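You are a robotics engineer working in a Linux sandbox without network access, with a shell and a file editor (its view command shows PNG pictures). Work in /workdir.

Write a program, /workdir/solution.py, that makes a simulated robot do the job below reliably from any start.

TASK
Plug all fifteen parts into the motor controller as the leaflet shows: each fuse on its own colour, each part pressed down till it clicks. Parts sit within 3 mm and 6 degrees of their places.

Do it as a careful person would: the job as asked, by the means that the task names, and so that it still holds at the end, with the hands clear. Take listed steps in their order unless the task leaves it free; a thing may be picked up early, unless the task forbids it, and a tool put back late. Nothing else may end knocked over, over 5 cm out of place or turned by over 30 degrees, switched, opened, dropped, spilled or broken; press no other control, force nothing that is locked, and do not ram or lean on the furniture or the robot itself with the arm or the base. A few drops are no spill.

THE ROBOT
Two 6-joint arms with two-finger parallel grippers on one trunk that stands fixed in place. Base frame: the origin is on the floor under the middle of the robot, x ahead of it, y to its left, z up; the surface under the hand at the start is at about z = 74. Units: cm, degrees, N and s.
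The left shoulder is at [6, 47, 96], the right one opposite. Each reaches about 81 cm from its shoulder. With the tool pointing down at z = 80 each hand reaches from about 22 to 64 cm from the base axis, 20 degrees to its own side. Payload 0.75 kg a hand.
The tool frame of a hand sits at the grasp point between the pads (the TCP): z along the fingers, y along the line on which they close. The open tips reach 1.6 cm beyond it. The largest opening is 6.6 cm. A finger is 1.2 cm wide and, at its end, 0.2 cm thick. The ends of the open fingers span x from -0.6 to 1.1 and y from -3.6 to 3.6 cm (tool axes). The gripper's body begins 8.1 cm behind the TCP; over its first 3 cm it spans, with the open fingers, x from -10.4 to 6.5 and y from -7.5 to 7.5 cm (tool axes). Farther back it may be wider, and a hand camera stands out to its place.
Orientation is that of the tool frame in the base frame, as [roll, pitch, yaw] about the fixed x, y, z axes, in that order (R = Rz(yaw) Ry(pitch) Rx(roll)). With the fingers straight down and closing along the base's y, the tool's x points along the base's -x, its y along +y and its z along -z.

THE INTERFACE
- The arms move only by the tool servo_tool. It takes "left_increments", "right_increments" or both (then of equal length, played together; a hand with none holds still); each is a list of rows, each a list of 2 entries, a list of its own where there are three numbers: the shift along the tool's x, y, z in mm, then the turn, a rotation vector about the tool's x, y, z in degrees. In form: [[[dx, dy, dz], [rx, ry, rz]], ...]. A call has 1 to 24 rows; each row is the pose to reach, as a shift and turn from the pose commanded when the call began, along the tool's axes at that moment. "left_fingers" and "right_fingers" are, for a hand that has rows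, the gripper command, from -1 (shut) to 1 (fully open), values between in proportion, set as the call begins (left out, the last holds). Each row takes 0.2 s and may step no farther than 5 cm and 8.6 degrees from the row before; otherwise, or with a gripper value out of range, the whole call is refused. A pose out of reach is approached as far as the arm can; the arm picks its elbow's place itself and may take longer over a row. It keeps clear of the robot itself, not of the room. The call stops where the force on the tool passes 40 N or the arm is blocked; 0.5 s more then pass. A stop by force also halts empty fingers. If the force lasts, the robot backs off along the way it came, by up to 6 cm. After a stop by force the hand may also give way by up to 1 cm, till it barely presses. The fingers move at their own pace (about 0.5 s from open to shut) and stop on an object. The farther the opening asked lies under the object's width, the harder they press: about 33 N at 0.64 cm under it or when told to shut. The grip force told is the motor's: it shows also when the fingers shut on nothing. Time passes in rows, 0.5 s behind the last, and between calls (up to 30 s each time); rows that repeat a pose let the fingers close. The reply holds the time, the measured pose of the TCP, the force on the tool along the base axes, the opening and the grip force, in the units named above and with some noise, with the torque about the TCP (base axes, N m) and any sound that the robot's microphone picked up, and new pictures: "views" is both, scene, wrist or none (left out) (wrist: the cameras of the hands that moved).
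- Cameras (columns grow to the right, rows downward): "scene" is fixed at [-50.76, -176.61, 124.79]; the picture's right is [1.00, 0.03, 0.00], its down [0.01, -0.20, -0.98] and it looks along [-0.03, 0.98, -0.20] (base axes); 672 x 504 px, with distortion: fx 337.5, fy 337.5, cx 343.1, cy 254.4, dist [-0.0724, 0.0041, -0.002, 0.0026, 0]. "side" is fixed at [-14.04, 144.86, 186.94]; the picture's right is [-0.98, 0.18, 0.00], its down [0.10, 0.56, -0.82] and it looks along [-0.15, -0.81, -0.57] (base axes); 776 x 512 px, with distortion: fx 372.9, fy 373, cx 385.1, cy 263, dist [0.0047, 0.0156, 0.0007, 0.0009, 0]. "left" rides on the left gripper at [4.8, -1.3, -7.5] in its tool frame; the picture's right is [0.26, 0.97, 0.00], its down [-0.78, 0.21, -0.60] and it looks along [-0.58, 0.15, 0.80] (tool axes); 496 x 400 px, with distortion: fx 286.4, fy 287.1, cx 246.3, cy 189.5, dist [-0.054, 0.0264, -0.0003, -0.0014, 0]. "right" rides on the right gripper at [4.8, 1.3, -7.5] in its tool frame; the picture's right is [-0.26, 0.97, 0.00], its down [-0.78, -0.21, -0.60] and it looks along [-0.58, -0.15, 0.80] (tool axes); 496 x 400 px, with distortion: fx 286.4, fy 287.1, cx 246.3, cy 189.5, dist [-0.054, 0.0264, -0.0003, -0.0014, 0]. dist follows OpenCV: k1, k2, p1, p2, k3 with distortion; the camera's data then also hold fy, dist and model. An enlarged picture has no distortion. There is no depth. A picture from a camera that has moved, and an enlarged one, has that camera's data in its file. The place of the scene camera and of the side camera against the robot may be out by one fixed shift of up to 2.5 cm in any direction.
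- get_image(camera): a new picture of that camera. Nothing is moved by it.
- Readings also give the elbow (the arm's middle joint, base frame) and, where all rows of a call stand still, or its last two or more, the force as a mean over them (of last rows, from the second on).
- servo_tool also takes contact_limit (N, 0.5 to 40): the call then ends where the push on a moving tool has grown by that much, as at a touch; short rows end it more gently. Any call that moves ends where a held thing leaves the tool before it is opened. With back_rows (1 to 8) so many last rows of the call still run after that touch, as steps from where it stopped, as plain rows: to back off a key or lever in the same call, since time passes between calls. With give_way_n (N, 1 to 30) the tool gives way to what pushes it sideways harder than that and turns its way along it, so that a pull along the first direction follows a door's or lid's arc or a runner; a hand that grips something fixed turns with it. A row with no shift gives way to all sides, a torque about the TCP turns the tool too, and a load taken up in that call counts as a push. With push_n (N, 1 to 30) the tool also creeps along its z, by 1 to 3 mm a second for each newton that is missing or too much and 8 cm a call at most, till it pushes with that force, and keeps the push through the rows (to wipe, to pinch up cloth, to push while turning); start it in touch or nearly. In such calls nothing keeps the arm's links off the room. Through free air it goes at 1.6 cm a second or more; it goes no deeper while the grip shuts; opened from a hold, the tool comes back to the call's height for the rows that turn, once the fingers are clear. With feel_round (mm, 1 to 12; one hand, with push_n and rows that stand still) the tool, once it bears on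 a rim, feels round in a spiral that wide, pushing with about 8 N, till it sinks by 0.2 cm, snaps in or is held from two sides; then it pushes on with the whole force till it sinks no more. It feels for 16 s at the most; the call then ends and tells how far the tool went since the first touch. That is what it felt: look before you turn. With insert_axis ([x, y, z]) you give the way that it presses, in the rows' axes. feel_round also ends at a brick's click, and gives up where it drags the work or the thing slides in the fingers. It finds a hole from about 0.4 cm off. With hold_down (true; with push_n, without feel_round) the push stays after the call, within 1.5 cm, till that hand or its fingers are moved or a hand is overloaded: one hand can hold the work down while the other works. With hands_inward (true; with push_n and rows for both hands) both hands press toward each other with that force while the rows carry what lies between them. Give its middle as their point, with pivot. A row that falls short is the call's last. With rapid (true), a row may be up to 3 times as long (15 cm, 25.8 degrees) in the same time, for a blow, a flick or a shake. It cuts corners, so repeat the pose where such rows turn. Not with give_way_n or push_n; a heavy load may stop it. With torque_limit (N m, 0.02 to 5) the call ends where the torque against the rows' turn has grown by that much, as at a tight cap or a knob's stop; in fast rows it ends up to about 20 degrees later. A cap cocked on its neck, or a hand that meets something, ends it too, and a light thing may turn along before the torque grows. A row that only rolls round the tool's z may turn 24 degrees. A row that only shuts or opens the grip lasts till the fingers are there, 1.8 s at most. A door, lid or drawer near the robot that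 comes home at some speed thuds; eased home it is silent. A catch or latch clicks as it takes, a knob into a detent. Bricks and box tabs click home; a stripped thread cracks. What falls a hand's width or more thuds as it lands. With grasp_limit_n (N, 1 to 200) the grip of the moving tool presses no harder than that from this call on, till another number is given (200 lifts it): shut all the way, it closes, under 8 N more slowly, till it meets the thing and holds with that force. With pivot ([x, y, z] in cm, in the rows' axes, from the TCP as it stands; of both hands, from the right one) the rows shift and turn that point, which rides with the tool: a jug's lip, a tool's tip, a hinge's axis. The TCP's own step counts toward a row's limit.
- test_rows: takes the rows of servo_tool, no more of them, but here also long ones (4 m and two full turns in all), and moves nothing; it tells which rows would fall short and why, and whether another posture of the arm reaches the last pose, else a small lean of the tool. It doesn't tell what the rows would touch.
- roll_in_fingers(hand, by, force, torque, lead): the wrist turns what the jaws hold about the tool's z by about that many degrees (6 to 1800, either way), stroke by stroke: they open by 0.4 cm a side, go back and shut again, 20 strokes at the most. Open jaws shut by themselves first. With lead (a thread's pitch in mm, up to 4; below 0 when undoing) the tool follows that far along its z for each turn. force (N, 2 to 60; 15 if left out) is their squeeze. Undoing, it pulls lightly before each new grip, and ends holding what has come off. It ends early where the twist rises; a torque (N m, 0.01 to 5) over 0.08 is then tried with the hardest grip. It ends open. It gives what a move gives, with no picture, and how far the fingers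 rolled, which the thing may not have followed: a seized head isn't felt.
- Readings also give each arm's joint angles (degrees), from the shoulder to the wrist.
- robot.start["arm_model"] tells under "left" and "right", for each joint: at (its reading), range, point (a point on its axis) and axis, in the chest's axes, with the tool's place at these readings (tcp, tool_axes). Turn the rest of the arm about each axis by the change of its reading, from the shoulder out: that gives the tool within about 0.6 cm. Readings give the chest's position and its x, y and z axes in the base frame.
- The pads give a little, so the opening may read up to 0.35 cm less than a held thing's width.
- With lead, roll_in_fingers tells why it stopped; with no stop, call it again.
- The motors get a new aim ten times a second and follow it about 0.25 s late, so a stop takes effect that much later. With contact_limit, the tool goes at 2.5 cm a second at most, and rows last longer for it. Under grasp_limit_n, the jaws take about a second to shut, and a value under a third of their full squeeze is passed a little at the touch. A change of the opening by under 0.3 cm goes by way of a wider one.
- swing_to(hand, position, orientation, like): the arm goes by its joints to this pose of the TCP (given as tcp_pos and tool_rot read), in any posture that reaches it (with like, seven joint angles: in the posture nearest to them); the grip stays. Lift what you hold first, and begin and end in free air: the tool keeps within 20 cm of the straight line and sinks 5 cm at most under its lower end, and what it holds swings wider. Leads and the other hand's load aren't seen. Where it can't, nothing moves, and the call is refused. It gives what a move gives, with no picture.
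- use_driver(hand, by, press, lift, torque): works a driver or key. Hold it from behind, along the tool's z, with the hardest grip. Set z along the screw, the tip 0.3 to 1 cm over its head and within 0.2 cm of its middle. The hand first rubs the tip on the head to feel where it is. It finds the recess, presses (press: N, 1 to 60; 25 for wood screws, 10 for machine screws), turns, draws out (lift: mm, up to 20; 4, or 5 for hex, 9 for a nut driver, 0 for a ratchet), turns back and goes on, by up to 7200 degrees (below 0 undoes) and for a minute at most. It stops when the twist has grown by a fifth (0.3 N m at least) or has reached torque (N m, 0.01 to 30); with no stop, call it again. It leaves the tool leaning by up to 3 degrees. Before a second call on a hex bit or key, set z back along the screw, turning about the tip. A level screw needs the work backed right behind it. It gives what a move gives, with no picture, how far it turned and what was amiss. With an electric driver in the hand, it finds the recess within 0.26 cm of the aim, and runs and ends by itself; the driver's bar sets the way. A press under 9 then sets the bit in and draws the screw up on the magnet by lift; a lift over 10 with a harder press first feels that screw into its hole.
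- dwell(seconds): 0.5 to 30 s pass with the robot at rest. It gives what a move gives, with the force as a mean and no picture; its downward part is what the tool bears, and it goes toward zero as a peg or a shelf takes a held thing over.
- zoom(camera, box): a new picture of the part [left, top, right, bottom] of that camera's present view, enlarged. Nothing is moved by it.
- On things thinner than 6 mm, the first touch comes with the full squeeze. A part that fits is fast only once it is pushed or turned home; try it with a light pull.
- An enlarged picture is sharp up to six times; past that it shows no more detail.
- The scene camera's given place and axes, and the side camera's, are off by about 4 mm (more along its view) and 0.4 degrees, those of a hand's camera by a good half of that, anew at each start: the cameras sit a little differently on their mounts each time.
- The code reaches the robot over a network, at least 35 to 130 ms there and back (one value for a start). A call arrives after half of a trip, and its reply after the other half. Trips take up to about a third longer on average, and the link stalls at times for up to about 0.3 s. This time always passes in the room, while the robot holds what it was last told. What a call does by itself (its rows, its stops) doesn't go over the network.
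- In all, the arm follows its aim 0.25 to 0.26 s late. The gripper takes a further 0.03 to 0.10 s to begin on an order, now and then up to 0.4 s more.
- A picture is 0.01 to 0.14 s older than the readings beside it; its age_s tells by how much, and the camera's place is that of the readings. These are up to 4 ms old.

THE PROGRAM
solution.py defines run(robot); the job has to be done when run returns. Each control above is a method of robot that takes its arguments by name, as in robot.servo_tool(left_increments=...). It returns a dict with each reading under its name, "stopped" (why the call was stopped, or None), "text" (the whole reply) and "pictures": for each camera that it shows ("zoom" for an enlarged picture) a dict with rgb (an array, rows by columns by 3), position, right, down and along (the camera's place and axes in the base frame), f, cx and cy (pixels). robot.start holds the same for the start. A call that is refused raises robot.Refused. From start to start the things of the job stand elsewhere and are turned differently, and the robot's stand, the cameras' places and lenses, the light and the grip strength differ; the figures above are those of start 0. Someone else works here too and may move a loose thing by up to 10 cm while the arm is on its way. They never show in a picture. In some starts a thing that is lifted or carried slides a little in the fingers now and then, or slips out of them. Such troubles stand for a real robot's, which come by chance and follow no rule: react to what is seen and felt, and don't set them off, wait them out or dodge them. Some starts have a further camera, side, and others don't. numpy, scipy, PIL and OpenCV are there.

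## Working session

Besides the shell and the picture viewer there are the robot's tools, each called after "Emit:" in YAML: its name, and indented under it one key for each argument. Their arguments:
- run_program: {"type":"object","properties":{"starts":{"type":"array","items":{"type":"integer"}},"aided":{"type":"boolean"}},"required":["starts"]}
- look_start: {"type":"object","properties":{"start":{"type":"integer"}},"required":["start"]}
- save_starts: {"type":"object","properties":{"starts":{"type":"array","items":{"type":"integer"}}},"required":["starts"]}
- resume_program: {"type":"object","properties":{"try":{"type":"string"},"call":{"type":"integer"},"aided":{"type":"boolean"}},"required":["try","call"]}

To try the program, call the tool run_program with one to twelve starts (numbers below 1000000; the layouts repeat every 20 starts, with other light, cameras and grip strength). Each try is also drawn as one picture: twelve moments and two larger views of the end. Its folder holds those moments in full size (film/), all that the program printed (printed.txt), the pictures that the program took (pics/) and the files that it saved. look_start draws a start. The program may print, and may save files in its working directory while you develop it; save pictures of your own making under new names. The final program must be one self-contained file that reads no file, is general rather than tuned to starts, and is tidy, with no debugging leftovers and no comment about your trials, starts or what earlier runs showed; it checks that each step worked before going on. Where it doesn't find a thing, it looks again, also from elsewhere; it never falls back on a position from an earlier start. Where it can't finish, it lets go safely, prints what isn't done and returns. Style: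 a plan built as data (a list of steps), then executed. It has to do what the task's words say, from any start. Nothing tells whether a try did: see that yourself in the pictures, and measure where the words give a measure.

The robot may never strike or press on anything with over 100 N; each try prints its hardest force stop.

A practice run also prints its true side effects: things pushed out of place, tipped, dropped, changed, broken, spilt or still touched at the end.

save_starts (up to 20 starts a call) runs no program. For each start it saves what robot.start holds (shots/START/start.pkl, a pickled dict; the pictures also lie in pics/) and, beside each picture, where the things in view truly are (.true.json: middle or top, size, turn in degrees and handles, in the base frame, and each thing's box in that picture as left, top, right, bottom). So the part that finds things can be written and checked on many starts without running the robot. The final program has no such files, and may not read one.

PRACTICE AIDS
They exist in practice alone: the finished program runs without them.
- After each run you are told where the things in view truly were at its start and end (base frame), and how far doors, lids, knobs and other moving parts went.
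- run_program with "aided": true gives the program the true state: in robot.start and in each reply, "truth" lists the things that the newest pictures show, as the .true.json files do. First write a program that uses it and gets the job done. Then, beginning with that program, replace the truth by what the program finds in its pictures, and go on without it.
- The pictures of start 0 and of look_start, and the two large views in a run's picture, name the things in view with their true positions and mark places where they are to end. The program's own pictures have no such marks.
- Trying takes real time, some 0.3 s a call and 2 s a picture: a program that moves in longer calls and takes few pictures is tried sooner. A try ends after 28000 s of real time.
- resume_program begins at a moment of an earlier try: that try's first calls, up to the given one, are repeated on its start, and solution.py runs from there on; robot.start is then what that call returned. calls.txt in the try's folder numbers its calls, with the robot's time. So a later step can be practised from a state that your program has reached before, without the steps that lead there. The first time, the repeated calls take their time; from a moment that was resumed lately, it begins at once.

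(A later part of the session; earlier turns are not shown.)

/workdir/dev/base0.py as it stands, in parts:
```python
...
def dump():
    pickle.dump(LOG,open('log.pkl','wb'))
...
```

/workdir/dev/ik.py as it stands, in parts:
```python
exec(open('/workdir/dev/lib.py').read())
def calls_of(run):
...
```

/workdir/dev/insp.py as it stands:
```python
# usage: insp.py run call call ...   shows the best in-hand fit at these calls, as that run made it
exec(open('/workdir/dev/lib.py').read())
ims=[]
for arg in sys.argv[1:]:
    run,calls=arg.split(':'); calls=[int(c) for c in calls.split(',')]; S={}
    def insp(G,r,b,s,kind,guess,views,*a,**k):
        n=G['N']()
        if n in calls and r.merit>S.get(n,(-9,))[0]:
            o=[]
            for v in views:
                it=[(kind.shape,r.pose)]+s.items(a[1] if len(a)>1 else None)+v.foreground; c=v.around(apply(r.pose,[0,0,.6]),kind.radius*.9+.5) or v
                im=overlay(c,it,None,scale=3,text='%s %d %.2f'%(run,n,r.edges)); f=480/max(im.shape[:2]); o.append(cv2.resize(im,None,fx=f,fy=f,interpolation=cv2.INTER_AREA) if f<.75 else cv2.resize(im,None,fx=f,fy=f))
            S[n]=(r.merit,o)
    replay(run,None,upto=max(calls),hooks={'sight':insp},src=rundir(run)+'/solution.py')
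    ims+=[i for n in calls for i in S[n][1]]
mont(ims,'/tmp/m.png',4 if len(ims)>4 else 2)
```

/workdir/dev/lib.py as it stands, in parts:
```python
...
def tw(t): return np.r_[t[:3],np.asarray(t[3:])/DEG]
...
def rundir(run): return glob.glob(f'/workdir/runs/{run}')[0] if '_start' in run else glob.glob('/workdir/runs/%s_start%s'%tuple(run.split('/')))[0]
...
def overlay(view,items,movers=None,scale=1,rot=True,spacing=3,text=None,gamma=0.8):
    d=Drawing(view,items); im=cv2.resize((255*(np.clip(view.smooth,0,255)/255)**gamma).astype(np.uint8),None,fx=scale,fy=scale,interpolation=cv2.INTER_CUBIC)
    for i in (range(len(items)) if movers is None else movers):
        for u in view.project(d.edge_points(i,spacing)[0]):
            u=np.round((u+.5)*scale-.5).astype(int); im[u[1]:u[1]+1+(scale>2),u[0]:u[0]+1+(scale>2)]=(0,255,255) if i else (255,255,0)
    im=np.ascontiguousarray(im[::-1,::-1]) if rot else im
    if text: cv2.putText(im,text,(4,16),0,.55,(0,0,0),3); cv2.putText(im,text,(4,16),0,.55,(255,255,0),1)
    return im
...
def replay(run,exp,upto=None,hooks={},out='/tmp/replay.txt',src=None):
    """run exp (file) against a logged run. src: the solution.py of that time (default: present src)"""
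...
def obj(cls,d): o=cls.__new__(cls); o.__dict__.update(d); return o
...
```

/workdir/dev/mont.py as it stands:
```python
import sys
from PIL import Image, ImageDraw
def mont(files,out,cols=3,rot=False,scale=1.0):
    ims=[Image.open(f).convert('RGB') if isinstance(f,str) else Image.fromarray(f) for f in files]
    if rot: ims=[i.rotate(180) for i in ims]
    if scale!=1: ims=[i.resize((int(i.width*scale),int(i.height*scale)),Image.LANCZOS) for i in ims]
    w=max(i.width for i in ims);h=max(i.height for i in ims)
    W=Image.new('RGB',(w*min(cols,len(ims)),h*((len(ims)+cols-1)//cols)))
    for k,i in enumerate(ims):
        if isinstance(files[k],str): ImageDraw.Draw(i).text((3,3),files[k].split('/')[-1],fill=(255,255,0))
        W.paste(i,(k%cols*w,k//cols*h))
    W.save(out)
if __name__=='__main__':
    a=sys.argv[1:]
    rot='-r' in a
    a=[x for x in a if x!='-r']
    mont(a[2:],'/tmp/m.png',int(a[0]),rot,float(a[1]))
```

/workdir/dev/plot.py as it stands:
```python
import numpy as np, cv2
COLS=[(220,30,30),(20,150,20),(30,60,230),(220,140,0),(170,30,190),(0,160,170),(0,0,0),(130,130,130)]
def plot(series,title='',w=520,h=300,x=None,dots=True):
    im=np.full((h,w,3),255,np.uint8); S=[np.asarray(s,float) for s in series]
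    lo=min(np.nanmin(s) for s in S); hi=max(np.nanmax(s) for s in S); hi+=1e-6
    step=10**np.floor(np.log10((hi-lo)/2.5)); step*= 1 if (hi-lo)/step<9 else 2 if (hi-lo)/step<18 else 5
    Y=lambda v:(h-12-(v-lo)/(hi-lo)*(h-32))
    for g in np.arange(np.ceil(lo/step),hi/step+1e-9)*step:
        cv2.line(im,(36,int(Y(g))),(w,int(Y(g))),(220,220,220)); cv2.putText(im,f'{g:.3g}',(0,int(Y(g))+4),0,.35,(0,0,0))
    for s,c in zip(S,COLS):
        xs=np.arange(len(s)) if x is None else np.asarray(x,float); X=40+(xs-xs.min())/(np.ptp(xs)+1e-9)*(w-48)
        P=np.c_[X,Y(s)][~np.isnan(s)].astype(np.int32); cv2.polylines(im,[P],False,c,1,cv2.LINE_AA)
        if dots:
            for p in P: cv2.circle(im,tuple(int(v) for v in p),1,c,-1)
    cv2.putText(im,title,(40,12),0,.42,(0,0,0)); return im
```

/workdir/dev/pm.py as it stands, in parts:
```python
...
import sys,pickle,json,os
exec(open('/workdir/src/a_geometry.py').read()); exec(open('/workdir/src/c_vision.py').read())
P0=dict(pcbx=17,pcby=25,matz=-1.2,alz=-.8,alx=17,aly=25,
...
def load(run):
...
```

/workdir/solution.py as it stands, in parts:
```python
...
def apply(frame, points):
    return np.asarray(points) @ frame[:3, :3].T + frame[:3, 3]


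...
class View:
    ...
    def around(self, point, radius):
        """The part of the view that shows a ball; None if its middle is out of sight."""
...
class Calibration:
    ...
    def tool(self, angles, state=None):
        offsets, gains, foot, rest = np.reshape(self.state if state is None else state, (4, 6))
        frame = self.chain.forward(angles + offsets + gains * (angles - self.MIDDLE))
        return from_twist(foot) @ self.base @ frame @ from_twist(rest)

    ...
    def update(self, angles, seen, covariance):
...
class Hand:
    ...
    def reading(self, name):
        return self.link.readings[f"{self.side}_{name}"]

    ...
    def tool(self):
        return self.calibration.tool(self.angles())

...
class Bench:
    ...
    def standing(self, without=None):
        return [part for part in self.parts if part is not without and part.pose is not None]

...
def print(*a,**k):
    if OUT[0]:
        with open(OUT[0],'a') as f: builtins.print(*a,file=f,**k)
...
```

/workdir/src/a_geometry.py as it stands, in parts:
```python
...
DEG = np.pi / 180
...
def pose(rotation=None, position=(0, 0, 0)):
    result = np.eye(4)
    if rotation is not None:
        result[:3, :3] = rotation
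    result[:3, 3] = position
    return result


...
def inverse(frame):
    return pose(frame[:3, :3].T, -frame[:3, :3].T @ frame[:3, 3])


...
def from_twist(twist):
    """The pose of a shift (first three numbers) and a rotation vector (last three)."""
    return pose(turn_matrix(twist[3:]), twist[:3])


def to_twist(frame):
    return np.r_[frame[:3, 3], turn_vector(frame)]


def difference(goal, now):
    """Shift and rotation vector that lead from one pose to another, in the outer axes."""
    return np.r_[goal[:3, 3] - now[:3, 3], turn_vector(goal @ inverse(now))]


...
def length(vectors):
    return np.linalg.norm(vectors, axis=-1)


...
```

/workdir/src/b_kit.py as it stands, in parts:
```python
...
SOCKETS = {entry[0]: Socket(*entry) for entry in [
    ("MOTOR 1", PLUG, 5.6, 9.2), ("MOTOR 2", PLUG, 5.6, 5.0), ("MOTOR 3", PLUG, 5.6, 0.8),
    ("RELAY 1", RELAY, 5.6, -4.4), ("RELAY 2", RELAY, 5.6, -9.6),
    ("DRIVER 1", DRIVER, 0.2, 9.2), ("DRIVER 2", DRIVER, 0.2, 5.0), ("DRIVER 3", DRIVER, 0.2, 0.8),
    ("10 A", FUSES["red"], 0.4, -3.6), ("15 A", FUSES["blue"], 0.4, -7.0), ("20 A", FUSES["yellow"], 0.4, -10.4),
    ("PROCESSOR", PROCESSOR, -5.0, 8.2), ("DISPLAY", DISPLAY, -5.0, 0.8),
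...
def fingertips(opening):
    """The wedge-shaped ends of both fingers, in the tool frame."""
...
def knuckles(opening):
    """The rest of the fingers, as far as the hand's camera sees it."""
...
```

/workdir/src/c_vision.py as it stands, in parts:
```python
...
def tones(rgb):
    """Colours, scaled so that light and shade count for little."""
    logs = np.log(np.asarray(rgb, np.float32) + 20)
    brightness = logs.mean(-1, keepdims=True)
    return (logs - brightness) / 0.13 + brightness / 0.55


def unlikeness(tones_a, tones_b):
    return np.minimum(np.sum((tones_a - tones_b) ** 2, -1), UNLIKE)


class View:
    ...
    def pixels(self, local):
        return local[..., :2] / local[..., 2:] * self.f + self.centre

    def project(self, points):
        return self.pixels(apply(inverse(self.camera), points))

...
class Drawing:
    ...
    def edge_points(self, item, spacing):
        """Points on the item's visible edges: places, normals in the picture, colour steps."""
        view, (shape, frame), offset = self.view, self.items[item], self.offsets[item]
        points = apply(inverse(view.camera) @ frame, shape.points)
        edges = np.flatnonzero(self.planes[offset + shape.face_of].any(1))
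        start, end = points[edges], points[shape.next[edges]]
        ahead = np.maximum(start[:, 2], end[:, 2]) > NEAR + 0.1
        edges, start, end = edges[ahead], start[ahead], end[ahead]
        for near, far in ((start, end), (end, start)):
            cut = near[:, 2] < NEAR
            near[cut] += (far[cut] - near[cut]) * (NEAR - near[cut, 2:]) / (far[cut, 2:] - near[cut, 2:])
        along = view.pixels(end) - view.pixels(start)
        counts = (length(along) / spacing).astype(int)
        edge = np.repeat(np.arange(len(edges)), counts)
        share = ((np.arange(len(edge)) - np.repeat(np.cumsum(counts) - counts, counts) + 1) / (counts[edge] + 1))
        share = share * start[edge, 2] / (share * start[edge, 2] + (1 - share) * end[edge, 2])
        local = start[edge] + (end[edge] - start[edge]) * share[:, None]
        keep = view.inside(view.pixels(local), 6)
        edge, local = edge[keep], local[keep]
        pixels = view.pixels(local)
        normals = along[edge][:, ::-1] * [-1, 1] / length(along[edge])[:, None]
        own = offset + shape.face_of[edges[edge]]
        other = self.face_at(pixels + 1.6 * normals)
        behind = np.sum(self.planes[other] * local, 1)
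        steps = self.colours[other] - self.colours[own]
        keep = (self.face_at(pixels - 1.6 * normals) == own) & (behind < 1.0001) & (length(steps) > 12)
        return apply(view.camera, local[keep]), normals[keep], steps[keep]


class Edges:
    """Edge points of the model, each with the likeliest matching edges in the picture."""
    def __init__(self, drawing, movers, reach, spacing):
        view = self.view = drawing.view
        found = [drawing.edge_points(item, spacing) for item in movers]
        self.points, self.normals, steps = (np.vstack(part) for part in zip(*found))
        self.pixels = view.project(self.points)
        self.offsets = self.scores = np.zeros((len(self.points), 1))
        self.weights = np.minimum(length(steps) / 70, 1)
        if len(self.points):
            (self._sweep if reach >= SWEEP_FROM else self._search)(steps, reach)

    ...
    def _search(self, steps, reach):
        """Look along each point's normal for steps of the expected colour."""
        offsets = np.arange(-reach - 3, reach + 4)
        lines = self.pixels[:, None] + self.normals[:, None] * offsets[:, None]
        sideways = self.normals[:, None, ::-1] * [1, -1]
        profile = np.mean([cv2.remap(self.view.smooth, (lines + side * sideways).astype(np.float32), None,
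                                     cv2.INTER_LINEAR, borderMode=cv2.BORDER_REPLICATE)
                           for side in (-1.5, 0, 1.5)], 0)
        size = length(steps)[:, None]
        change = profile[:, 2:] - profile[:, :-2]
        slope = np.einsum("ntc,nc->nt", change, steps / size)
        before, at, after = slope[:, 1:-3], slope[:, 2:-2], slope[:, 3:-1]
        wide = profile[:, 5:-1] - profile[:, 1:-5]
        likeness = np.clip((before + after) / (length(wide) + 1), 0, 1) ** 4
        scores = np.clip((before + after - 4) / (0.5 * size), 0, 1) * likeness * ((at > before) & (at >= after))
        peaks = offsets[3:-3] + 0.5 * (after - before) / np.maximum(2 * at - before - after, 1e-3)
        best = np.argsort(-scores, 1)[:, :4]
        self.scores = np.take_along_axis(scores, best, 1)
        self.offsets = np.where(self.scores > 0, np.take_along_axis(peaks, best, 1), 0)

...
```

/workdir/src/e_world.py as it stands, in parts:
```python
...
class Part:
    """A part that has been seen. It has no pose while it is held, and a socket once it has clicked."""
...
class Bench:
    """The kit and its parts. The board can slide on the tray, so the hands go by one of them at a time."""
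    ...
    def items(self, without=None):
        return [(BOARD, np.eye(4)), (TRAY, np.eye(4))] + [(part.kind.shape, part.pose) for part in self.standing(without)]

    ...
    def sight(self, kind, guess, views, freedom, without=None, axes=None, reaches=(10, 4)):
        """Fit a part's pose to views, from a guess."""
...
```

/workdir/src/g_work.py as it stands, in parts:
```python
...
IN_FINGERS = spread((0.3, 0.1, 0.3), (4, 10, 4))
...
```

```bash
cd /workdir && ls runs/020_start3 runs/020_start3/film; sed -n '/==/,$p' runs/020_start3/out.txt | cut -c1-230
```

```text
runs/020_start3:
calls.txt
film
film.png
log.pkl
out.txt
pics
printed.txt
solution.py

runs/020_start3/film:
00_0s.png
01_5s.png
02_10s.png
03_23s.png
04_30s.png
05_37s.png
06_44s.png
07_49s.png
08_56s.png
09_67s.png
10_75s.png
11_75s.png
30 == MOTOR 3 t 39.5 right 0 30 [  8.04 -16.82  -1.16] -> [-11.     0.    -1.42] 30
31   move r [  7.99 -16.87   3.85] miss [-0.   -0.06 -0.04 -0.04  0.1   0.18] F [4.1, 2.6, 4.7] op 3.69 0.1
32   reg r 0.86 113 [-0.03  0.13  0.02  0.14  0.01  0.06] 
32   sight terminal plug 0.94 0.7 110 at [  8.03 -16.79  -1.16  -0.22   0.15  -0.06] by [-0.01  0.03  0.01 -0.11  0.18 -0.14]
33   move r [  7.97 -16.64   2.19] miss [-0.02  0.14  0.14  0.23  0.14  0.41] F [-11.0, -7.4, 4.1] op 3.69 0.2
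34   reg r 0.73 71 [ 0.01 -0.02  0.02  0.06  0.02 -0.06] 
34   sight terminal plug 0.92 0.9 143 at [  7.96 -16.79  -1.13  -0.49   0.95  -0.44] by [-0.07 -0.    0.03 -0.27  0.8  -0.38]
35   move r [  8.04 -16.78   1.5 ] miss [ 0.08 -0.01  0.22 -0.02 -0.13  0.09] F [-16.5, -11.3, 5.1] op 3.69 0.0
36   press r 1.5 {'opening': 0} went [-0.01  0.06  0.01  0.12  0.03 -0.11] F [-1.6, -1.5, -0.2] op 2.0 31.5
37   move r [  8.33 -16.63   3.46] miss [ 0.3   0.09  0.85  0.25 -0.67  0.03] F [5.4, 2.5, -8.5] op 2.0 31.8 held [  8.29 -16.64   0.82  -0.24   0.28  -0.41]
38   move r [-11.03  -0.08   2.05] miss [-0.05 -0.09 -0.06 -0.29 -0.02 -0.06] F [1.1, 3.9, 4.0] op 2.0 31.5 held [-11.05  -0.1   -0.58  -0.29   0.06  29.94]
39   move l [-16.14  13.73   6.2 ] miss [-0.27  0.02 -0.17  0.07  0.12 -0.3 ] F [-2.5, 1.1, 4.1] op 6.6 0.0
41   reg r 0.76 232 [ 0.02 -0.03 -0.02 -0.1  -0.13  0.06] 
41   reg l 0.95 192 [-0.01 -0.05 -0.03  0.21 -0.23  0.06] 
41   sight terminal plug 0.64 1.0 289 at [-11.01  -0.22  -0.63  -2.17   0.13  28.83] by [ 0.04 -0.04  0.06 -1.86 -0.53 -1.08]
42   move r [-11.    -0.1    1.46] miss [ 0.   -0.07 -0.09 -0.34 -0.05  0.18] F [8.1, 12.2, -5.5] op 2.0 32.1 held [-11.    -0.08  -1.11  -0.34   0.04  30.18]
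44   reg r 0.81 188 [ 0.03  0.05 -0.04  0.19  0.2  -0.04] 
44   reg l 0.95 201 [-0.   -0.06 -0.04  0.05 -0.1   0.04] 
44   sight terminal plug 0.46 1.7 283 at [-11.16  -0.12  -1.28  -1.03   8.02  30.67] by [-0.18 -0.09 -0.13 -2.9   7.23  0.57]
44   sight terminal plug 0.48 1.7 272 at [-11.19  -0.12  -1.26  -0.83   8.04  30.94] by [-0.22 -0.09 -0.11 -2.71  7.31  0.84]
44   sight terminal plug 0.48 2.3 259 at [-11.56  -0.52  -1.04  -9.64  19.14  18.44] by [ -0.35  -0.35   0.09  -9.82   6.71 -11.26]
44   sight terminal plug 0.35 4.5 270 at [-10.42   0.65  -0.93   9.07  -9.57  39.83] by [ 0.32  0.54  0.2   5.26  1.14 10.61]
44   sight terminal plug 0.47 2.2 259 at [-11.55  -0.5   -1.04  -9.07  18.8   18.55] by [ -0.07  -0.16  -0.    -3.98  -4.31 -11.06]
44   sight terminal plug 0.40 2.1 214 at [-10.95  -0.12  -0.4   -1.01 -14.33  23.61] by [-0.48 -0.4   0.64 -7.47  5.27 -6.44]
45   move r [-11.15  -0.05   1.68] miss [-0.02  0.02  0.01  0.17  0.39 -0.33] F [8.8, 13.6, -9.0] op 2.0 31.2 held [-11.04   0.03  -1.01   0.26   0.34  29.67]
47   reg r 0.84 155 [-0.01 -0.05  0.09 -0.28 -0.16  0.04] 
47   reg l 0.94 201 [ 0.01 -0.03 -0.02  0.02 -0.08  0.02] 
47   sight terminal plug 0.67 1.0 292 at [-10.82   0.06  -0.79   0.89  -7.72  28.4 ] by [ 0.23  0.09  0.13  2.92 -7.39 -1.27]
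48   move r [-10.81  -0.13   1.53] miss [ 0.21 -0.1  -0.04 -0.17 -0.4   0.06] F [-8.7, -11.6, 3.2] op 2.0 31.9 held [-10.78  -0.1   -1.06  -0.27  -0.35  30.06]
50   reg r 0.80 191 [ 0.05  0.04 -0.09  0.23  0.19 -0.17] 
50   reg l 0.93 222 [-0.01 -0.02 -0.   -0.   -0.02  0.05] 
50   sight terminal plug 0.47 1.8 279 at [-10.99  -0.17  -1.25  -1.3    8.53  31.57] by [-0.26 -0.12 -0.11 -3.47  8.02  1.73]
50   sight terminal plug 0.46 1.7 271 at [-11.01  -0.2   -1.23  -1.68   8.38  30.07] by [-0.28 -0.15 -0.09 -3.79  7.79  0.23]
50   sight terminal plug 0.36 1.9 262 at [-11.29  -0.41  -1.03  -5.69  16.03  19.39] by [ -0.32  -0.21   0.09  -5.24   5.19 -10.45]
50   sight terminal plug 0.32 3.9 269 at [-10.38   0.5   -0.94   4.98  -6.98  36.03] by [0.12 0.41 0.18 0.75 3.06 6.72]
50   sight terminal plug 0.44 2.3 268 at [-11.36  -0.39  -1.04  -4.87  19.56  31.38] by [-0.11 -0.02 -0.01  1.94 -1.02  0.92]
50   sight terminal plug 0.35 1.9 205 at [-10.6    0.45  -0.49  10.73 -16.75  20.17] by [-0.38  0.2   0.54  4.51  6.35 -7.48]
51   move r [-11.11  -0.02   1.18] miss [ 0.02  0.06  0.15  0.34  0.19 -0.58] F [6.8, 11.3, -7.6] op 2.0 32.7 held [-10.99   0.07  -1.52   0.38   0.1   29.42]
52   press r 1.0 {} went [-0.04 -0.03 -0.02  0.08 -0.02  0.07] F [-2.6, -3.5, -0.8] op 2.0 31.9 held [-11.02   0.05  -1.54   0.46   0.06  29.48]
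53   press r 0 {'opening': 3.6} went [-0.1  -0.01 -0.07 -0.07  0.38  0.05] F [-2.3, -3.3, -2.7] op 3.59 0.1
54   move r [-11.29  -0.07   3.59] miss [-0.04 -0.   -0.   -0.03  0.05  0.01] F [6.7, 11.1, -9.4] op 3.59 0.1
55   reg r 0.78 456 [-0.08 -0.06  0.04 -0.09  0.01  0.04] 
56   reg l 0.94 231 [ 0.03  0.05 -0.03 -0.15  0.03 -0.03] 
56   sight terminal plug 0.10 7.1 313 at [-11.43   0.12  -1.53  -6.91   7.67  31.47] by [-0.41  0.07  0.01 -8.95  5.41  2.09]
56 == MOTOR 3 t 66.7 left -30 45 [-11.43   0.12  -1.53] -> [5.6  0.8  0.06] 0
57   move r [-11.88 -26.08   9.14] miss [ 0.12 -0.08  0.14  0.05 -0.44 -0.2 ] F [9.5, 4.8, -6.5] op 3.59 0.0
58   move l [-11.62   0.56   3.82] miss [-0.    0.01 -0.05  0.03  0.05 -0.27] F [-3.4, 5.3, 3.2] op 4.0 0.0
59   reg l 0.82 298 [-0.13  0.18  0.08 -0.36  0.22 -0.17] 
59   sight terminal plug 0.33 9.7 76 at [-10.23   0.25  -1.53  -7.91   6.95  44.72] by [ 1.19  0.13  0.   -0.06  0.02 13.29]
Traceback (most recent call last):
  File "solution.py", line 1493, in run
    try: experiment(Spy(robot))
         ~~~~~~~~~~^^^^^^^^^^^^
  File "solution.py", line 1523, in experiment
    w.plug_in({1:'10 A',2:'DRIVER 1',3:'MOTOR 3',4:'RELAY 1'}[n])
    ~~~~~~~~~^^^^^^^^^^^^^^^^^^^^^^^^^^^^^^^^^^^^^^^^^^^^^^^^^^^^
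  File "solution.py", line 1439, in plug_in
    self.pick(grasp, part)
    ~~~~~~~~~^^^^^^^^^^^^^
  File "solution.py", line 1334, in pick
    raise Trouble(f"the {kind.name} is not where it was")
<run_path>.Trouble: the terminal plug is not where it was
```

```bash
cd /workdir && python3 dev/insp.py 020/3:41,44,47,50 && echo ok
```

```text
020/3 end
ok
```

View /tmp/m.png

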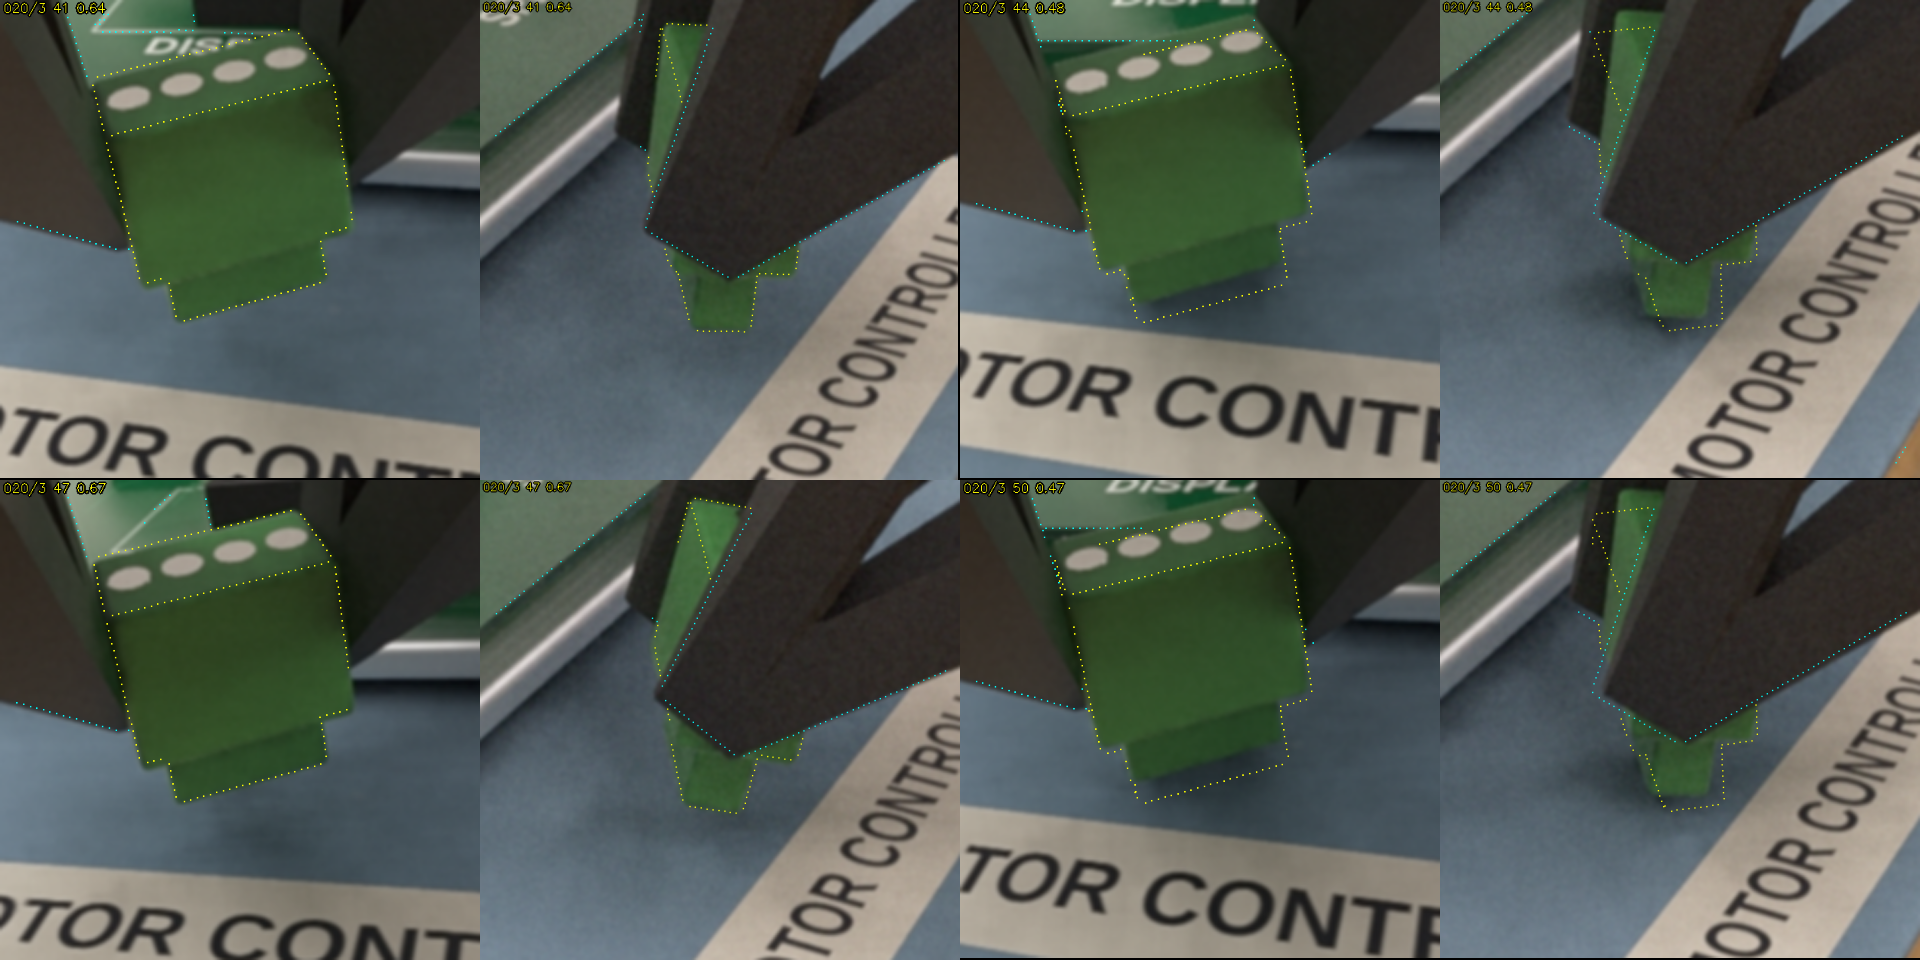

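```bash
cd /workdir && for s in 1 2; do grep '^>' runs/020_start$s/out.txt | cut -c1-100 | sed 's/| board.*//' ; done
```

```text
> q [ 48.39  57.8   51.72 -33.7   49.12  66.9 ] [ 0.75  0.66 -0.  ]
> 47 HOVER 0   read -3.0 -0.1  4.6 | seen -3.1  0.1  4.8 | rot  0.3 -0.1 -0.2 
> 51 land 2.5  read -0.6  0.2  0.5 | seen -0.5  0.2  0.1 | rot  0.3  0.4 -0.2 
> 54 stroke    read -0.3  0.1 -0.8 | seen -0.3 -0.0 -0.5 | rot  0.2  0.5 -0.6 
> 57 stroke    read  0.2 -0.6 -0.8 | seen  0.1 -0.3 -1.1 | rot  0.3  0.7 -0.8 
> 60 HOVER 0   read -2.7  0.6  3.6 | seen -2.5  0.4  4.0 | rot -0.2  0.3 -0.2 
> 64 land 1.5  read -1.5  0.0 -0.3 | seen -1.0  0.6 -0.6 | rot  2.7 -0.2  0.1 
> 67 stroke    read -0.3 -0.1 -0.9 | seen -0.4  0.2 -0.9 | rot  2.5  0.4 -0.2 
> 70 HOVER 0   read -2.7 -0.1  6.4 | seen -2.8 -0.1  6.4 | rot -0.7  0.1  0.1 
> 74 land 4    read -1.2 -1.3 -1.5 | seen -0.2 -0.0 -1.2 | rot  4.2 -0.1 -0.2 
> 77 HOVER 0   read -1.5 -0.5  5.3 | seen -1.9 -1.0  5.3 | rot -1.0  0.2 -0.5 
> 81 land 2.5  read -0.2 -2.6 -0.2 | seen  0.1 -2.3 -0.5 | rot  0.5  0.0 -0.4 
> 84 stroke    read  0.7 -0.8 -1.4 | seen  0.9 -0.7 -1.1 | rot  1.2  0.3 -0.6 
> 87 HOVER 0   read -3.9 -0.5  4.5 | seen -3.8  0.3  4.5 | rot  1.1  0.8 -0.4 
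> 91 land 1.5  read -0.1  0.4  0.7 | seen -0.1 -0.2  0.4 | rot -2.5 -0.4  0.7 
> 94 stroke    read  0.6 -0.2  0.1 | seen  0.4 -0.5  0.1 | rot -3.9  0.3  0.6 
> 97 stroke    read  0.7 -0.4 -0.9 | seen  0.3 -0.5 -0.8 | rot -3.9  0.2  0.4 
> 100 HOVER 0   read -3.3 -1.7  4.9 | seen -3.2 -1.5  4.8 | rot -0.9  0.2  0.0 
> 104 land 4    read -3.9 -2.7 -7.7 | seen -3.6 -3.0 -7.6 | rot -1.0 -0.1  0.3 
> 107 HOVER 0   read -4.8  1.0  4.9 | seen -5.0  1.0  4.8 | rot -0.8  0.6 -0.2 
> 111 land 2.5  read -1.5  0.5 -0.8 | seen -1.2  0.8 -0.8 | rot  0.9 -0.3  0.1 
> 114 HOVER 0   read -2.2 -0.9  6.4 | seen -2.3 -0.7  6.4 | rot -0.1  0.3 -0.5 
> 118 land 1.5  read -4.6 -1.5 -7.8 | seen -4.5 -1.9 -7.5 | rot -0.4  0.4  0.7 
> 121 HOVER 0   read  0.2 -0.7 10.5 | seen  0.3 -0.2 10.4 | rot  0.6 -0.1  0.2 
> 125 land 4    read  1.3  0.5 -1.0 | seen  0.5 -0.8 -1.1 | rot -3.4  0.2 -0.6 
> q [ 43.59  57.34  49.48 -19.5   60.16  50.2 ] [ 0.79 -0.61 -0.  ]
> 47 HOVER 0   read -3.3 -0.5  4.3 | seen -2.5 -0.4  4.9 | rot -0.1 -3.5 -1.4 
> 51 land 2.5  read -0.2 -0.3 -0.5 | seen -0.3  0.5 -0.4 | rot  0.5 -0.8  0.3 
> 54 stroke    read -0.0  0.2 -0.7 | seen  0.1  0.5 -0.7 | rot  0.6 -1.7  0.2 
> 57 HOVER 0   read -1.5 -1.3  5.1 | seen -1.5 -1.6  4.1 | rot -0.2  1.0 -0.5 
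> 61 land 1.5  read -0.3 -2.3 -0.4 | seen  0.1 -2.4  0.5 | rot  0.2  0.1 -0.0 
> 64 stroke    read  0.9 -0.6 -0.8 | seen  0.6 -0.5 -0.9 | rot  0.3 -1.0 -0.6 
> 67 HOVER 0   read -3.5 -0.5  3.6 | seen -3.1 -0.5  3.4 | rot -0.0 -0.1 -0.3 
> 71 land 4    read -0.4 -0.6 -1.5 | seen  0.4  0.1 -1.2 | rot  0.0 -2.7 -0.3 
> 74 HOVER 0   read -1.9  0.2  5.3 | seen -2.4 -0.6  6.5 | rot  0.0  1.4 -0.4 
> 78 land 2.5  read -0.6 -0.2  0.3 | seen -0.1  0.8 -0.8 | rot  0.2 -1.6 -0.0 
> 81 HOVER 0   read -2.4  0.7  4.9 | seen -2.7  0.1  4.9 | rot -0.5  2.1  0.1 
> 85 land 1.5  read -0.9  0.3 -0.8 | seen -0.2  1.1 -0.7 | rot  0.4 -2.9 -0.3 
> 88 stroke    read  0.2  1.0 -1.1 | seen  0.1  0.7 -1.1 | rot  0.5 -2.8 -0.1 
> 91 HOVER 0   read -3.5  0.4  3.3 | seen -3.2  0.3  3.3 | rot -0.0  1.5  0.4 
> 95 land 4    read -0.7  1.0 -0.7 | seen -0.6  1.2 -0.5 | rot  0.0 -0.6 -0.8 
> 98 stroke    read  0.5  0.4 -1.6 | seen  0.3  0.3 -1.6 | rot  0.2 -1.3 -1.0 
> 101 HOVER 0   read -2.1 -0.1  7.7 | seen -1.3 -0.1  7.4 | rot -0.3  3.0 -0.2 
> 105 land 2.5  read -1.0  0.1 -1.0 | seen -0.2  1.0 -0.7 | rot  0.3 -3.4 -0.2 
> 108 stroke    read  0.3  0.2 -2.0 | seen  0.5  0.3 -2.1 | rot  0.4 -4.4 -0.2 
> 111 HOVER 0   read -2.8 -0.2  5.4 | seen -1.0 -0.0  6.0 | rot -0.1  2.4 -0.5 
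> 115 land 1.5  read -0.3  0.0 -0.5 | seen  0.2  0.6 -1.0 | rot -0.1 -2.3 -0.2 
> 118 HOVER 0   read -3.4 -0.1  3.1 | seen -3.6 -0.4  3.1 | rot -0.1  1.8 -0.0 
> 122 land 4    read -4.9 -2.0 -5.3 | seen -4.9 -1.9 -5.4 | rot  0.2 -0.3 -0.1 
```

```bash
cd /workdir && ls runs | tr '\n' ' ' && cat > dev/collect.py <<'EOF'
# usage: collect.py run/start ...   stores the inputs of all part fits of these runs
exec(open('/workdir/dev/lib.py').read())
os.makedirs('/workdir/dev/fits',exist_ok=True)
for run in sys.argv[1:]:
    S={}
    def hook(G,r,b,s,kind,guess,views,freedom,without=None,axes=None,**k):
        n=G['N']()
        if without is None and axes is None: return
        if n not in S:
            vs=[]
            for v in views:
                c=v.around(apply(guess,kind.middle),kind.radius+2)
                if c: vs.append(dict(smooth=c.smooth.astype(np.float16),f=c.f,centre=c.centre,camera=c.camera,width=c.width,height=c.height))
            S[n]=dict(run=run,n=n,kind=kind.name,guess=guess,views=vs,axes=axes,freedom=freedom,parts=[(p.kind.name,p.pose) for p in s.standing(without)],hands=[(h.reading('opening'),h.tool()) for h in s.hands],holder=[bool(h.part) for h in s.hands],merit=-9)
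        if r.merit>S[n]['merit']: S[n].update(merit=r.merit,pose=r.pose,edges=r.edges)
    replay(run,None,hooks={'sight':hook},src=rundir(run)+'/solution.py',out='/tmp/replay_%d.txt'%os.getpid())
    pickle.dump(list(S.values()),open('/workdir/dev/fits/%s.pkl'%run.replace('/','_'),'wb'))
    from collections import Counter
    print(run,dict(Counter(d['kind'] for d in S.values() if d['axes'] is not None)))
EOF
(python3 dev/collect.py 020/1 020/2 015/1 015/2 > /tmp/c1.txt 2>&1 &) ; time python3 dev/collect.py 020/3 020/4 015/3 015/4; sleep 20; cat /tmp/c1.txt; du -sh dev/fits
```

```text
002_start9 003_start0 004_start1 005_start1 006_start1 007_start1 008_start0 008_start2 008_start3 008_start4 008_start5 008_start6 008_start7 008_start8 009_start1 009_start2 009_start3 009_start4 010_start1 010_start2 010_start3 011_start1 011_start2 011_start3 011_start4 012_start5 012_start6 012_start7 012_start8 013_start1 013_start2 013_start3 013_start4 014_start5 014_start6 014_start7 015_start1 015_start2 015_start3 015_start4 016_start1 016_start2 016_start3 016_start4 017_start1 018_start1 019_start1 020_start1 020_start2 020_start3 020_start4 020/3 Trouble('the terminal plug is not where it was')
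020/3 {'terminal plug': 4}
020/4 Trouble('done')
020/4 {'relay': 27}
015/3 Trouble('the terminal plug does not go into MOTOR 3')
015/3 {'terminal plug': 12}
015/4 Trouble('the relay does not go into RELAY 1')
015/4 {'relay': 8}
020/1 Trouble('done')
020/1 {'red fuse': 26}
020/2 Trouble('done')
020/2 {'driver': 25}
015/1 Trouble('the red fuse does not go into 10 A')
015/1 {'yellow fuse': 6, 'knob': 2, 'red fuse': 8}
015/2 {'driver': 9, 'display': 2}
253M	dev/fits
real	1m0.832s
user	0m54.710s
sys	0m1.034s
```

```bash
cd /workdir && cat > dev/bench.py <<'EOF'
exec(open('/workdir/dev/lib.py').read())
KINDS={s.kind.name:s.kind for s in SOCKETS.values()}
def fits(pattern='*',inhand=True,step=1):
    for f in sorted(glob.glob(f'/workdir/dev/fits/{pattern}.pkl')):
        D=[d for d in pickle.load(open(f,'rb')) if (d['axes'] is not None)==inhand]
        for d in (D[::step] if len(D)>16 else D):
            b=Bench([]); b.parts=[Part(KINDS[k],p) for k,p in d['parts']]
            fg=[it for o,t in d['hands'] for it in ((fingertips(o),t),(knuckles(o),t))]
            vs=[obj(View,dict(v,smooth=v['smooth'].astype(np.float32),foreground=fg)) for v in d['views']]
            yield d,b,KINDS[d['kind']],vs
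def show(d,b,kind,vs,p,text='',size=400):
    o=[]
    for v in vs:
        c=v.around(apply(p,[0,0,.6]),kind.radius*.9+.5) or v
        im=overlay(c,[(kind.shape,p)]+b.items()+v.foreground,None,scale=3); f=size/max(im.shape[:2]); im=cv2.resize(im,None,fx=f,fy=f,interpolation=cv2.INTER_AREA if f<.75 else cv2.INTER_LINEAR)
        cv2.putText(im,'%s %d %s'%(d['run'],d['n'],text),(4,16),0,.5,(255,255,0),1); o.append(im)
    return o
def bench(pattern='*',step=2,reaches=(12,6,3),cm=.08,deg=(1.5,3,1.5),verbose=False):
    rng=np.random.default_rng(0); R={}
    for d,b,kind,vs in fits(pattern,step=step):
        piv=pose(d['axes'],apply(d['pose'],kind.middle))
        G=[d['guess'],d['pose']]+[piv@from_twist(rng.normal(size=6)*np.r_[cm,cm/2,cm,np.array(deg)*DEG])@inverse(piv)@g for g in (d['guess'],d['pose'],d['pose'])]
        S=[b.sight(kind,g,vs,IN_FINGERS,axes=d['axes'],reaches=reaches) for g in G]; best=max(S,key=lambda s:s.merit)
        E=np.array([difference(s.pose,best.pose) for s in S]); R.setdefault(kind.name.split()[-1],[]).append((best.edges,length(E[:,:3])*10,length(E[:,3:])/DEG))
        if verbose: print(d['run'],d['n'],kind.name,'%.2f'%best.edges,np.array([s.edges for s in S]),length(E[:,:3])*10,length(E[:,3:])/DEG,tw(to_twist(best.pose))[3:])
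    for k,v in R.items():
        p=np.concatenate([x[1] for x in v]); a=np.concatenate([x[2] for x in v])
        print('  %-9s n=%2d edges %.2f min %.2f | mm mean %.2f >0.5: %2d%% | deg mean %.2f >2.5: %2d%%'%(k,len(v),np.mean([x[0] for x in v]),min(x[0] for x in v),p.mean(),100*(p>.5).mean(),a.mean(),100*(a>2.5).mean()))
EOF
cat > /tmp/b1.py <<'EOF'
exec(open('/workdir/dev/bench.py').read())
mode=sys.argv[1]
src=open('/workdir/src/c_vision.py').read()
if mode!='0':
    src=src.replace("steps[keep]\n","np.stack([self.colours[own],self.colours[other]],1)[keep]\n").replace("self.pixels = view.project(self.points)","self.pixels = view.project(self.points); self.pairs=steps; steps=steps[:,1]-steps[:,0]")
    exec(src)
    def _search(self,steps,reach):
        offsets = np.arange(-reach - 3, reach + 4)
        lines = self.pixels[:, None] + self.normals[:, None] * offsets[:, None]
        sideways = self.normals[:, None, ::-1] * [1, -1]
        profile = np.mean([cv2.remap(self.view.smooth, (lines + side * sideways).astype(np.float32), None, cv2.INTER_LINEAR, borderMode=cv2.BORDER_REPLICATE) for side in (-1.5, 0, 1.5)], 0)
        def one(profile,steps,floor):
            size = length(steps)[:, None]
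            change = profile[:, 2:] - profile[:, :-2]
            slope = np.einsum("ntc,nc->nt", change, steps / size)
            before, at, after = slope[:, 1:-3], slope[:, 2:-2], slope[:, 3:-1]
            wide = profile[:, 5:-1] - profile[:, 1:-5]
            likeness = np.clip((before + after) / (length(wide) + floor/4), 0, 1) ** 4
            scores = np.clip((before + after - floor) / (0.5 * size), 0, 1) * likeness 
            peaks = offsets[3:-3] + 0.5 * (after - before) / np.maximum(2 * at - before - after, 1e-3)
            return scores,((at > before) & (at >= after)),peaks
        ts=tones(self.pairs[:,1])-tones(self.pairs[:,0])
        s1,m1,p1=one(profile,steps,4); s2,m2,p2=one(tones(profile),ts,.15)
        if mode=='1': scores,peaks=s2*m2,p2
        else:
            g=length(profile[:,2:]-profile[:,:-2]); before,at,after=g[:,1:-3],g[:,2:-2],g[:,3:-1]
            peaks = offsets[3:-3] + 0.5 * (after - before) / np.maximum(2 * at - before - after, 1e-3)
            m=(at>before)&(at>=after)
            T=tones(profile); u=unlikeness(T[:,:-6],tones(self.pairs[:,:1]))+unlikeness(T[:,6:],tones(self.pairs[:,1:]))
            scores=m*{'2':s2,'3':np.maximum(s1,s2),'4':np.maximum(s1,s2)*(.3+.7*np.exp(-u/6))}[mode]
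        best = np.argsort(-scores, 1)[:, :4]
        self.scores = np.take_along_axis(scores, best, 1)
        self.offsets = np.where(self.scores > 0, np.take_along_axis(peaks, best, 1), 0)
    Edges._search=_search
print('mode',mode); bench()
EOF
export OMP_NUM_THREADS=1 OPENBLAS_NUM_THREADS=1; time (for m in 0 1 2 3 4; do echo $m; done | xargs -P2 -I{} sh -c 'python3 /tmp/b1.py {} > /tmp/b1_{}.txt 2>&1'); cat /tmp/b1_?.txt
```

```text
mode 0
  fuse      n=27 edges 0.62 min 0.52 | mm mean 0.05 >0.5:  0% | deg mean 0.27 >2.5:  0%
  knob      n= 2 edges 0.72 min 0.71 | mm mean 0.03 >0.5:  0% | deg mean 0.48 >2.5:  0%
  driver    n=22 edges 0.61 min 0.47 | mm mean 0.07 >0.5:  0% | deg mean 0.26 >2.5:  0%
  display   n= 2 edges 0.65 min 0.65 | mm mean 0.02 >0.5:  0% | deg mean 0.04 >2.5:  0%
  plug      n=16 edges 0.69 min 0.46 | mm mean 0.54 >0.5: 18% | deg mean 2.25 >2.5: 18%
  relay     n=22 edges 0.64 min 0.59 | mm mean 0.01 >0.5:  0% | deg mean 0.03 >2.5:  0%
mode 1
  fuse      n=27 edges 0.65 min 0.56 | mm mean 0.05 >0.5:  0% | deg mean 0.25 >2.5:  0%
  knob      n= 2 edges 0.71 min 0.71 | mm mean 0.02 >0.5:  0% | deg mean 0.57 >2.5:  0%
  driver    n=22 edges 0.59 min 0.47 | mm mean 0.03 >0.5:  0% | deg mean 0.11 >2.5:  0%
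  display   n= 2 edges 0.64 min 0.64 | mm mean 0.00 >0.5:  0% | deg mean 0.01 >2.5:  0%
  plug      n=16 edges 0.71 min 0.64 | mm mean 0.11 >0.5:  6% | deg mean 1.73 >2.5: 18%
  relay     n=22 edges 0.64 min 0.62 | mm mean 0.04 >0.5:  1% | deg mean 0.10 >2.5:  1%
mode 2
  fuse      n=27 edges 0.65 min 0.55 | mm mean 0.05 >0.5:  1% | deg mean 0.30 >2.5:  2%
  knob      n= 2 edges 0.70 min 0.70 | mm mean 0.03 >0.5:  0% | deg mean 0.80 >2.5:  0%
  driver    n=22 edges 0.60 min 0.46 | mm mean 0.03 >0.5:  0% | deg mean 0.14 >2.5:  0%
  display   n= 2 edges 0.68 min 0.68 | mm mean 0.01 >0.5:  0% | deg mean 0.02 >2.5:  0%
  plug      n=16 edges 0.69 min 0.60 | mm mean 0.11 >0.5:  6% | deg mean 1.29 >2.5: 13%
  relay     n=22 edges 0.57 min 0.53 | mm mean 0.05 >0.5:  1% | deg mean 0.12 >2.5:  1%
mode 3
  fuse      n=27 edges 0.71 min 0.60 | mm mean 0.06 >0.5:  2% | deg mean 0.30 >2.5:  3%
  knob      n= 2 edges 0.74 min 0.74 | mm mean 0.04 >0.5:  0% | deg mean 0.66 >2.5: 10%
  driver    n=22 edges 0.72 min 0.63 | mm mean 0.03 >0.5:  0% | deg mean 0.12 >2.5:  0%
  display   n= 2 edges 0.71 min 0.71 | mm mean 0.01 >0.5:  0% | deg mean 0.02 >2.5:  0%
  plug      n=16 edges 0.75 min 0.65 | mm mean 0.17 >0.5:  7% | deg mean 1.36 >2.5: 13%
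  relay     n=22 edges 0.69 min 0.66 | mm mean 0.01 >0.5:  0% | deg mean 0.04 >2.5:  0%
mode 4
  fuse      n=27 edges 0.55 min 0.47 | mm mean 0.06 >0.5:  2% | deg mean 0.31 >2.5:  3%
  knob      n= 2 edges 0.66 min 0.66 | mm mean 0.03 >0.5:  0% | deg mean 1.04 >2.5:  0%
  driver    n=22 edges 0.60 min 0.50 | mm mean 0.02 >0.5:  0% | deg mean 0.10 >2.5:  0%
  display   n= 2 edges 0.60 min 0.60 | mm mean 0.01 >0.5:  0% | deg mean 0.02 >2.5:  0%
  plug      n=16 edges 0.68 min 0.57 | mm mean 0.08 >0.5:  5% | deg mean 0.56 >2.5:  6%
  relay     n=22 edges 0.56 min 0.51 | mm mean 0.01 >0.5:  0% | deg mean 0.03 >2.5:  0%
real	2m22.971s
user	3m36.368s
sys	0m2.007s
```

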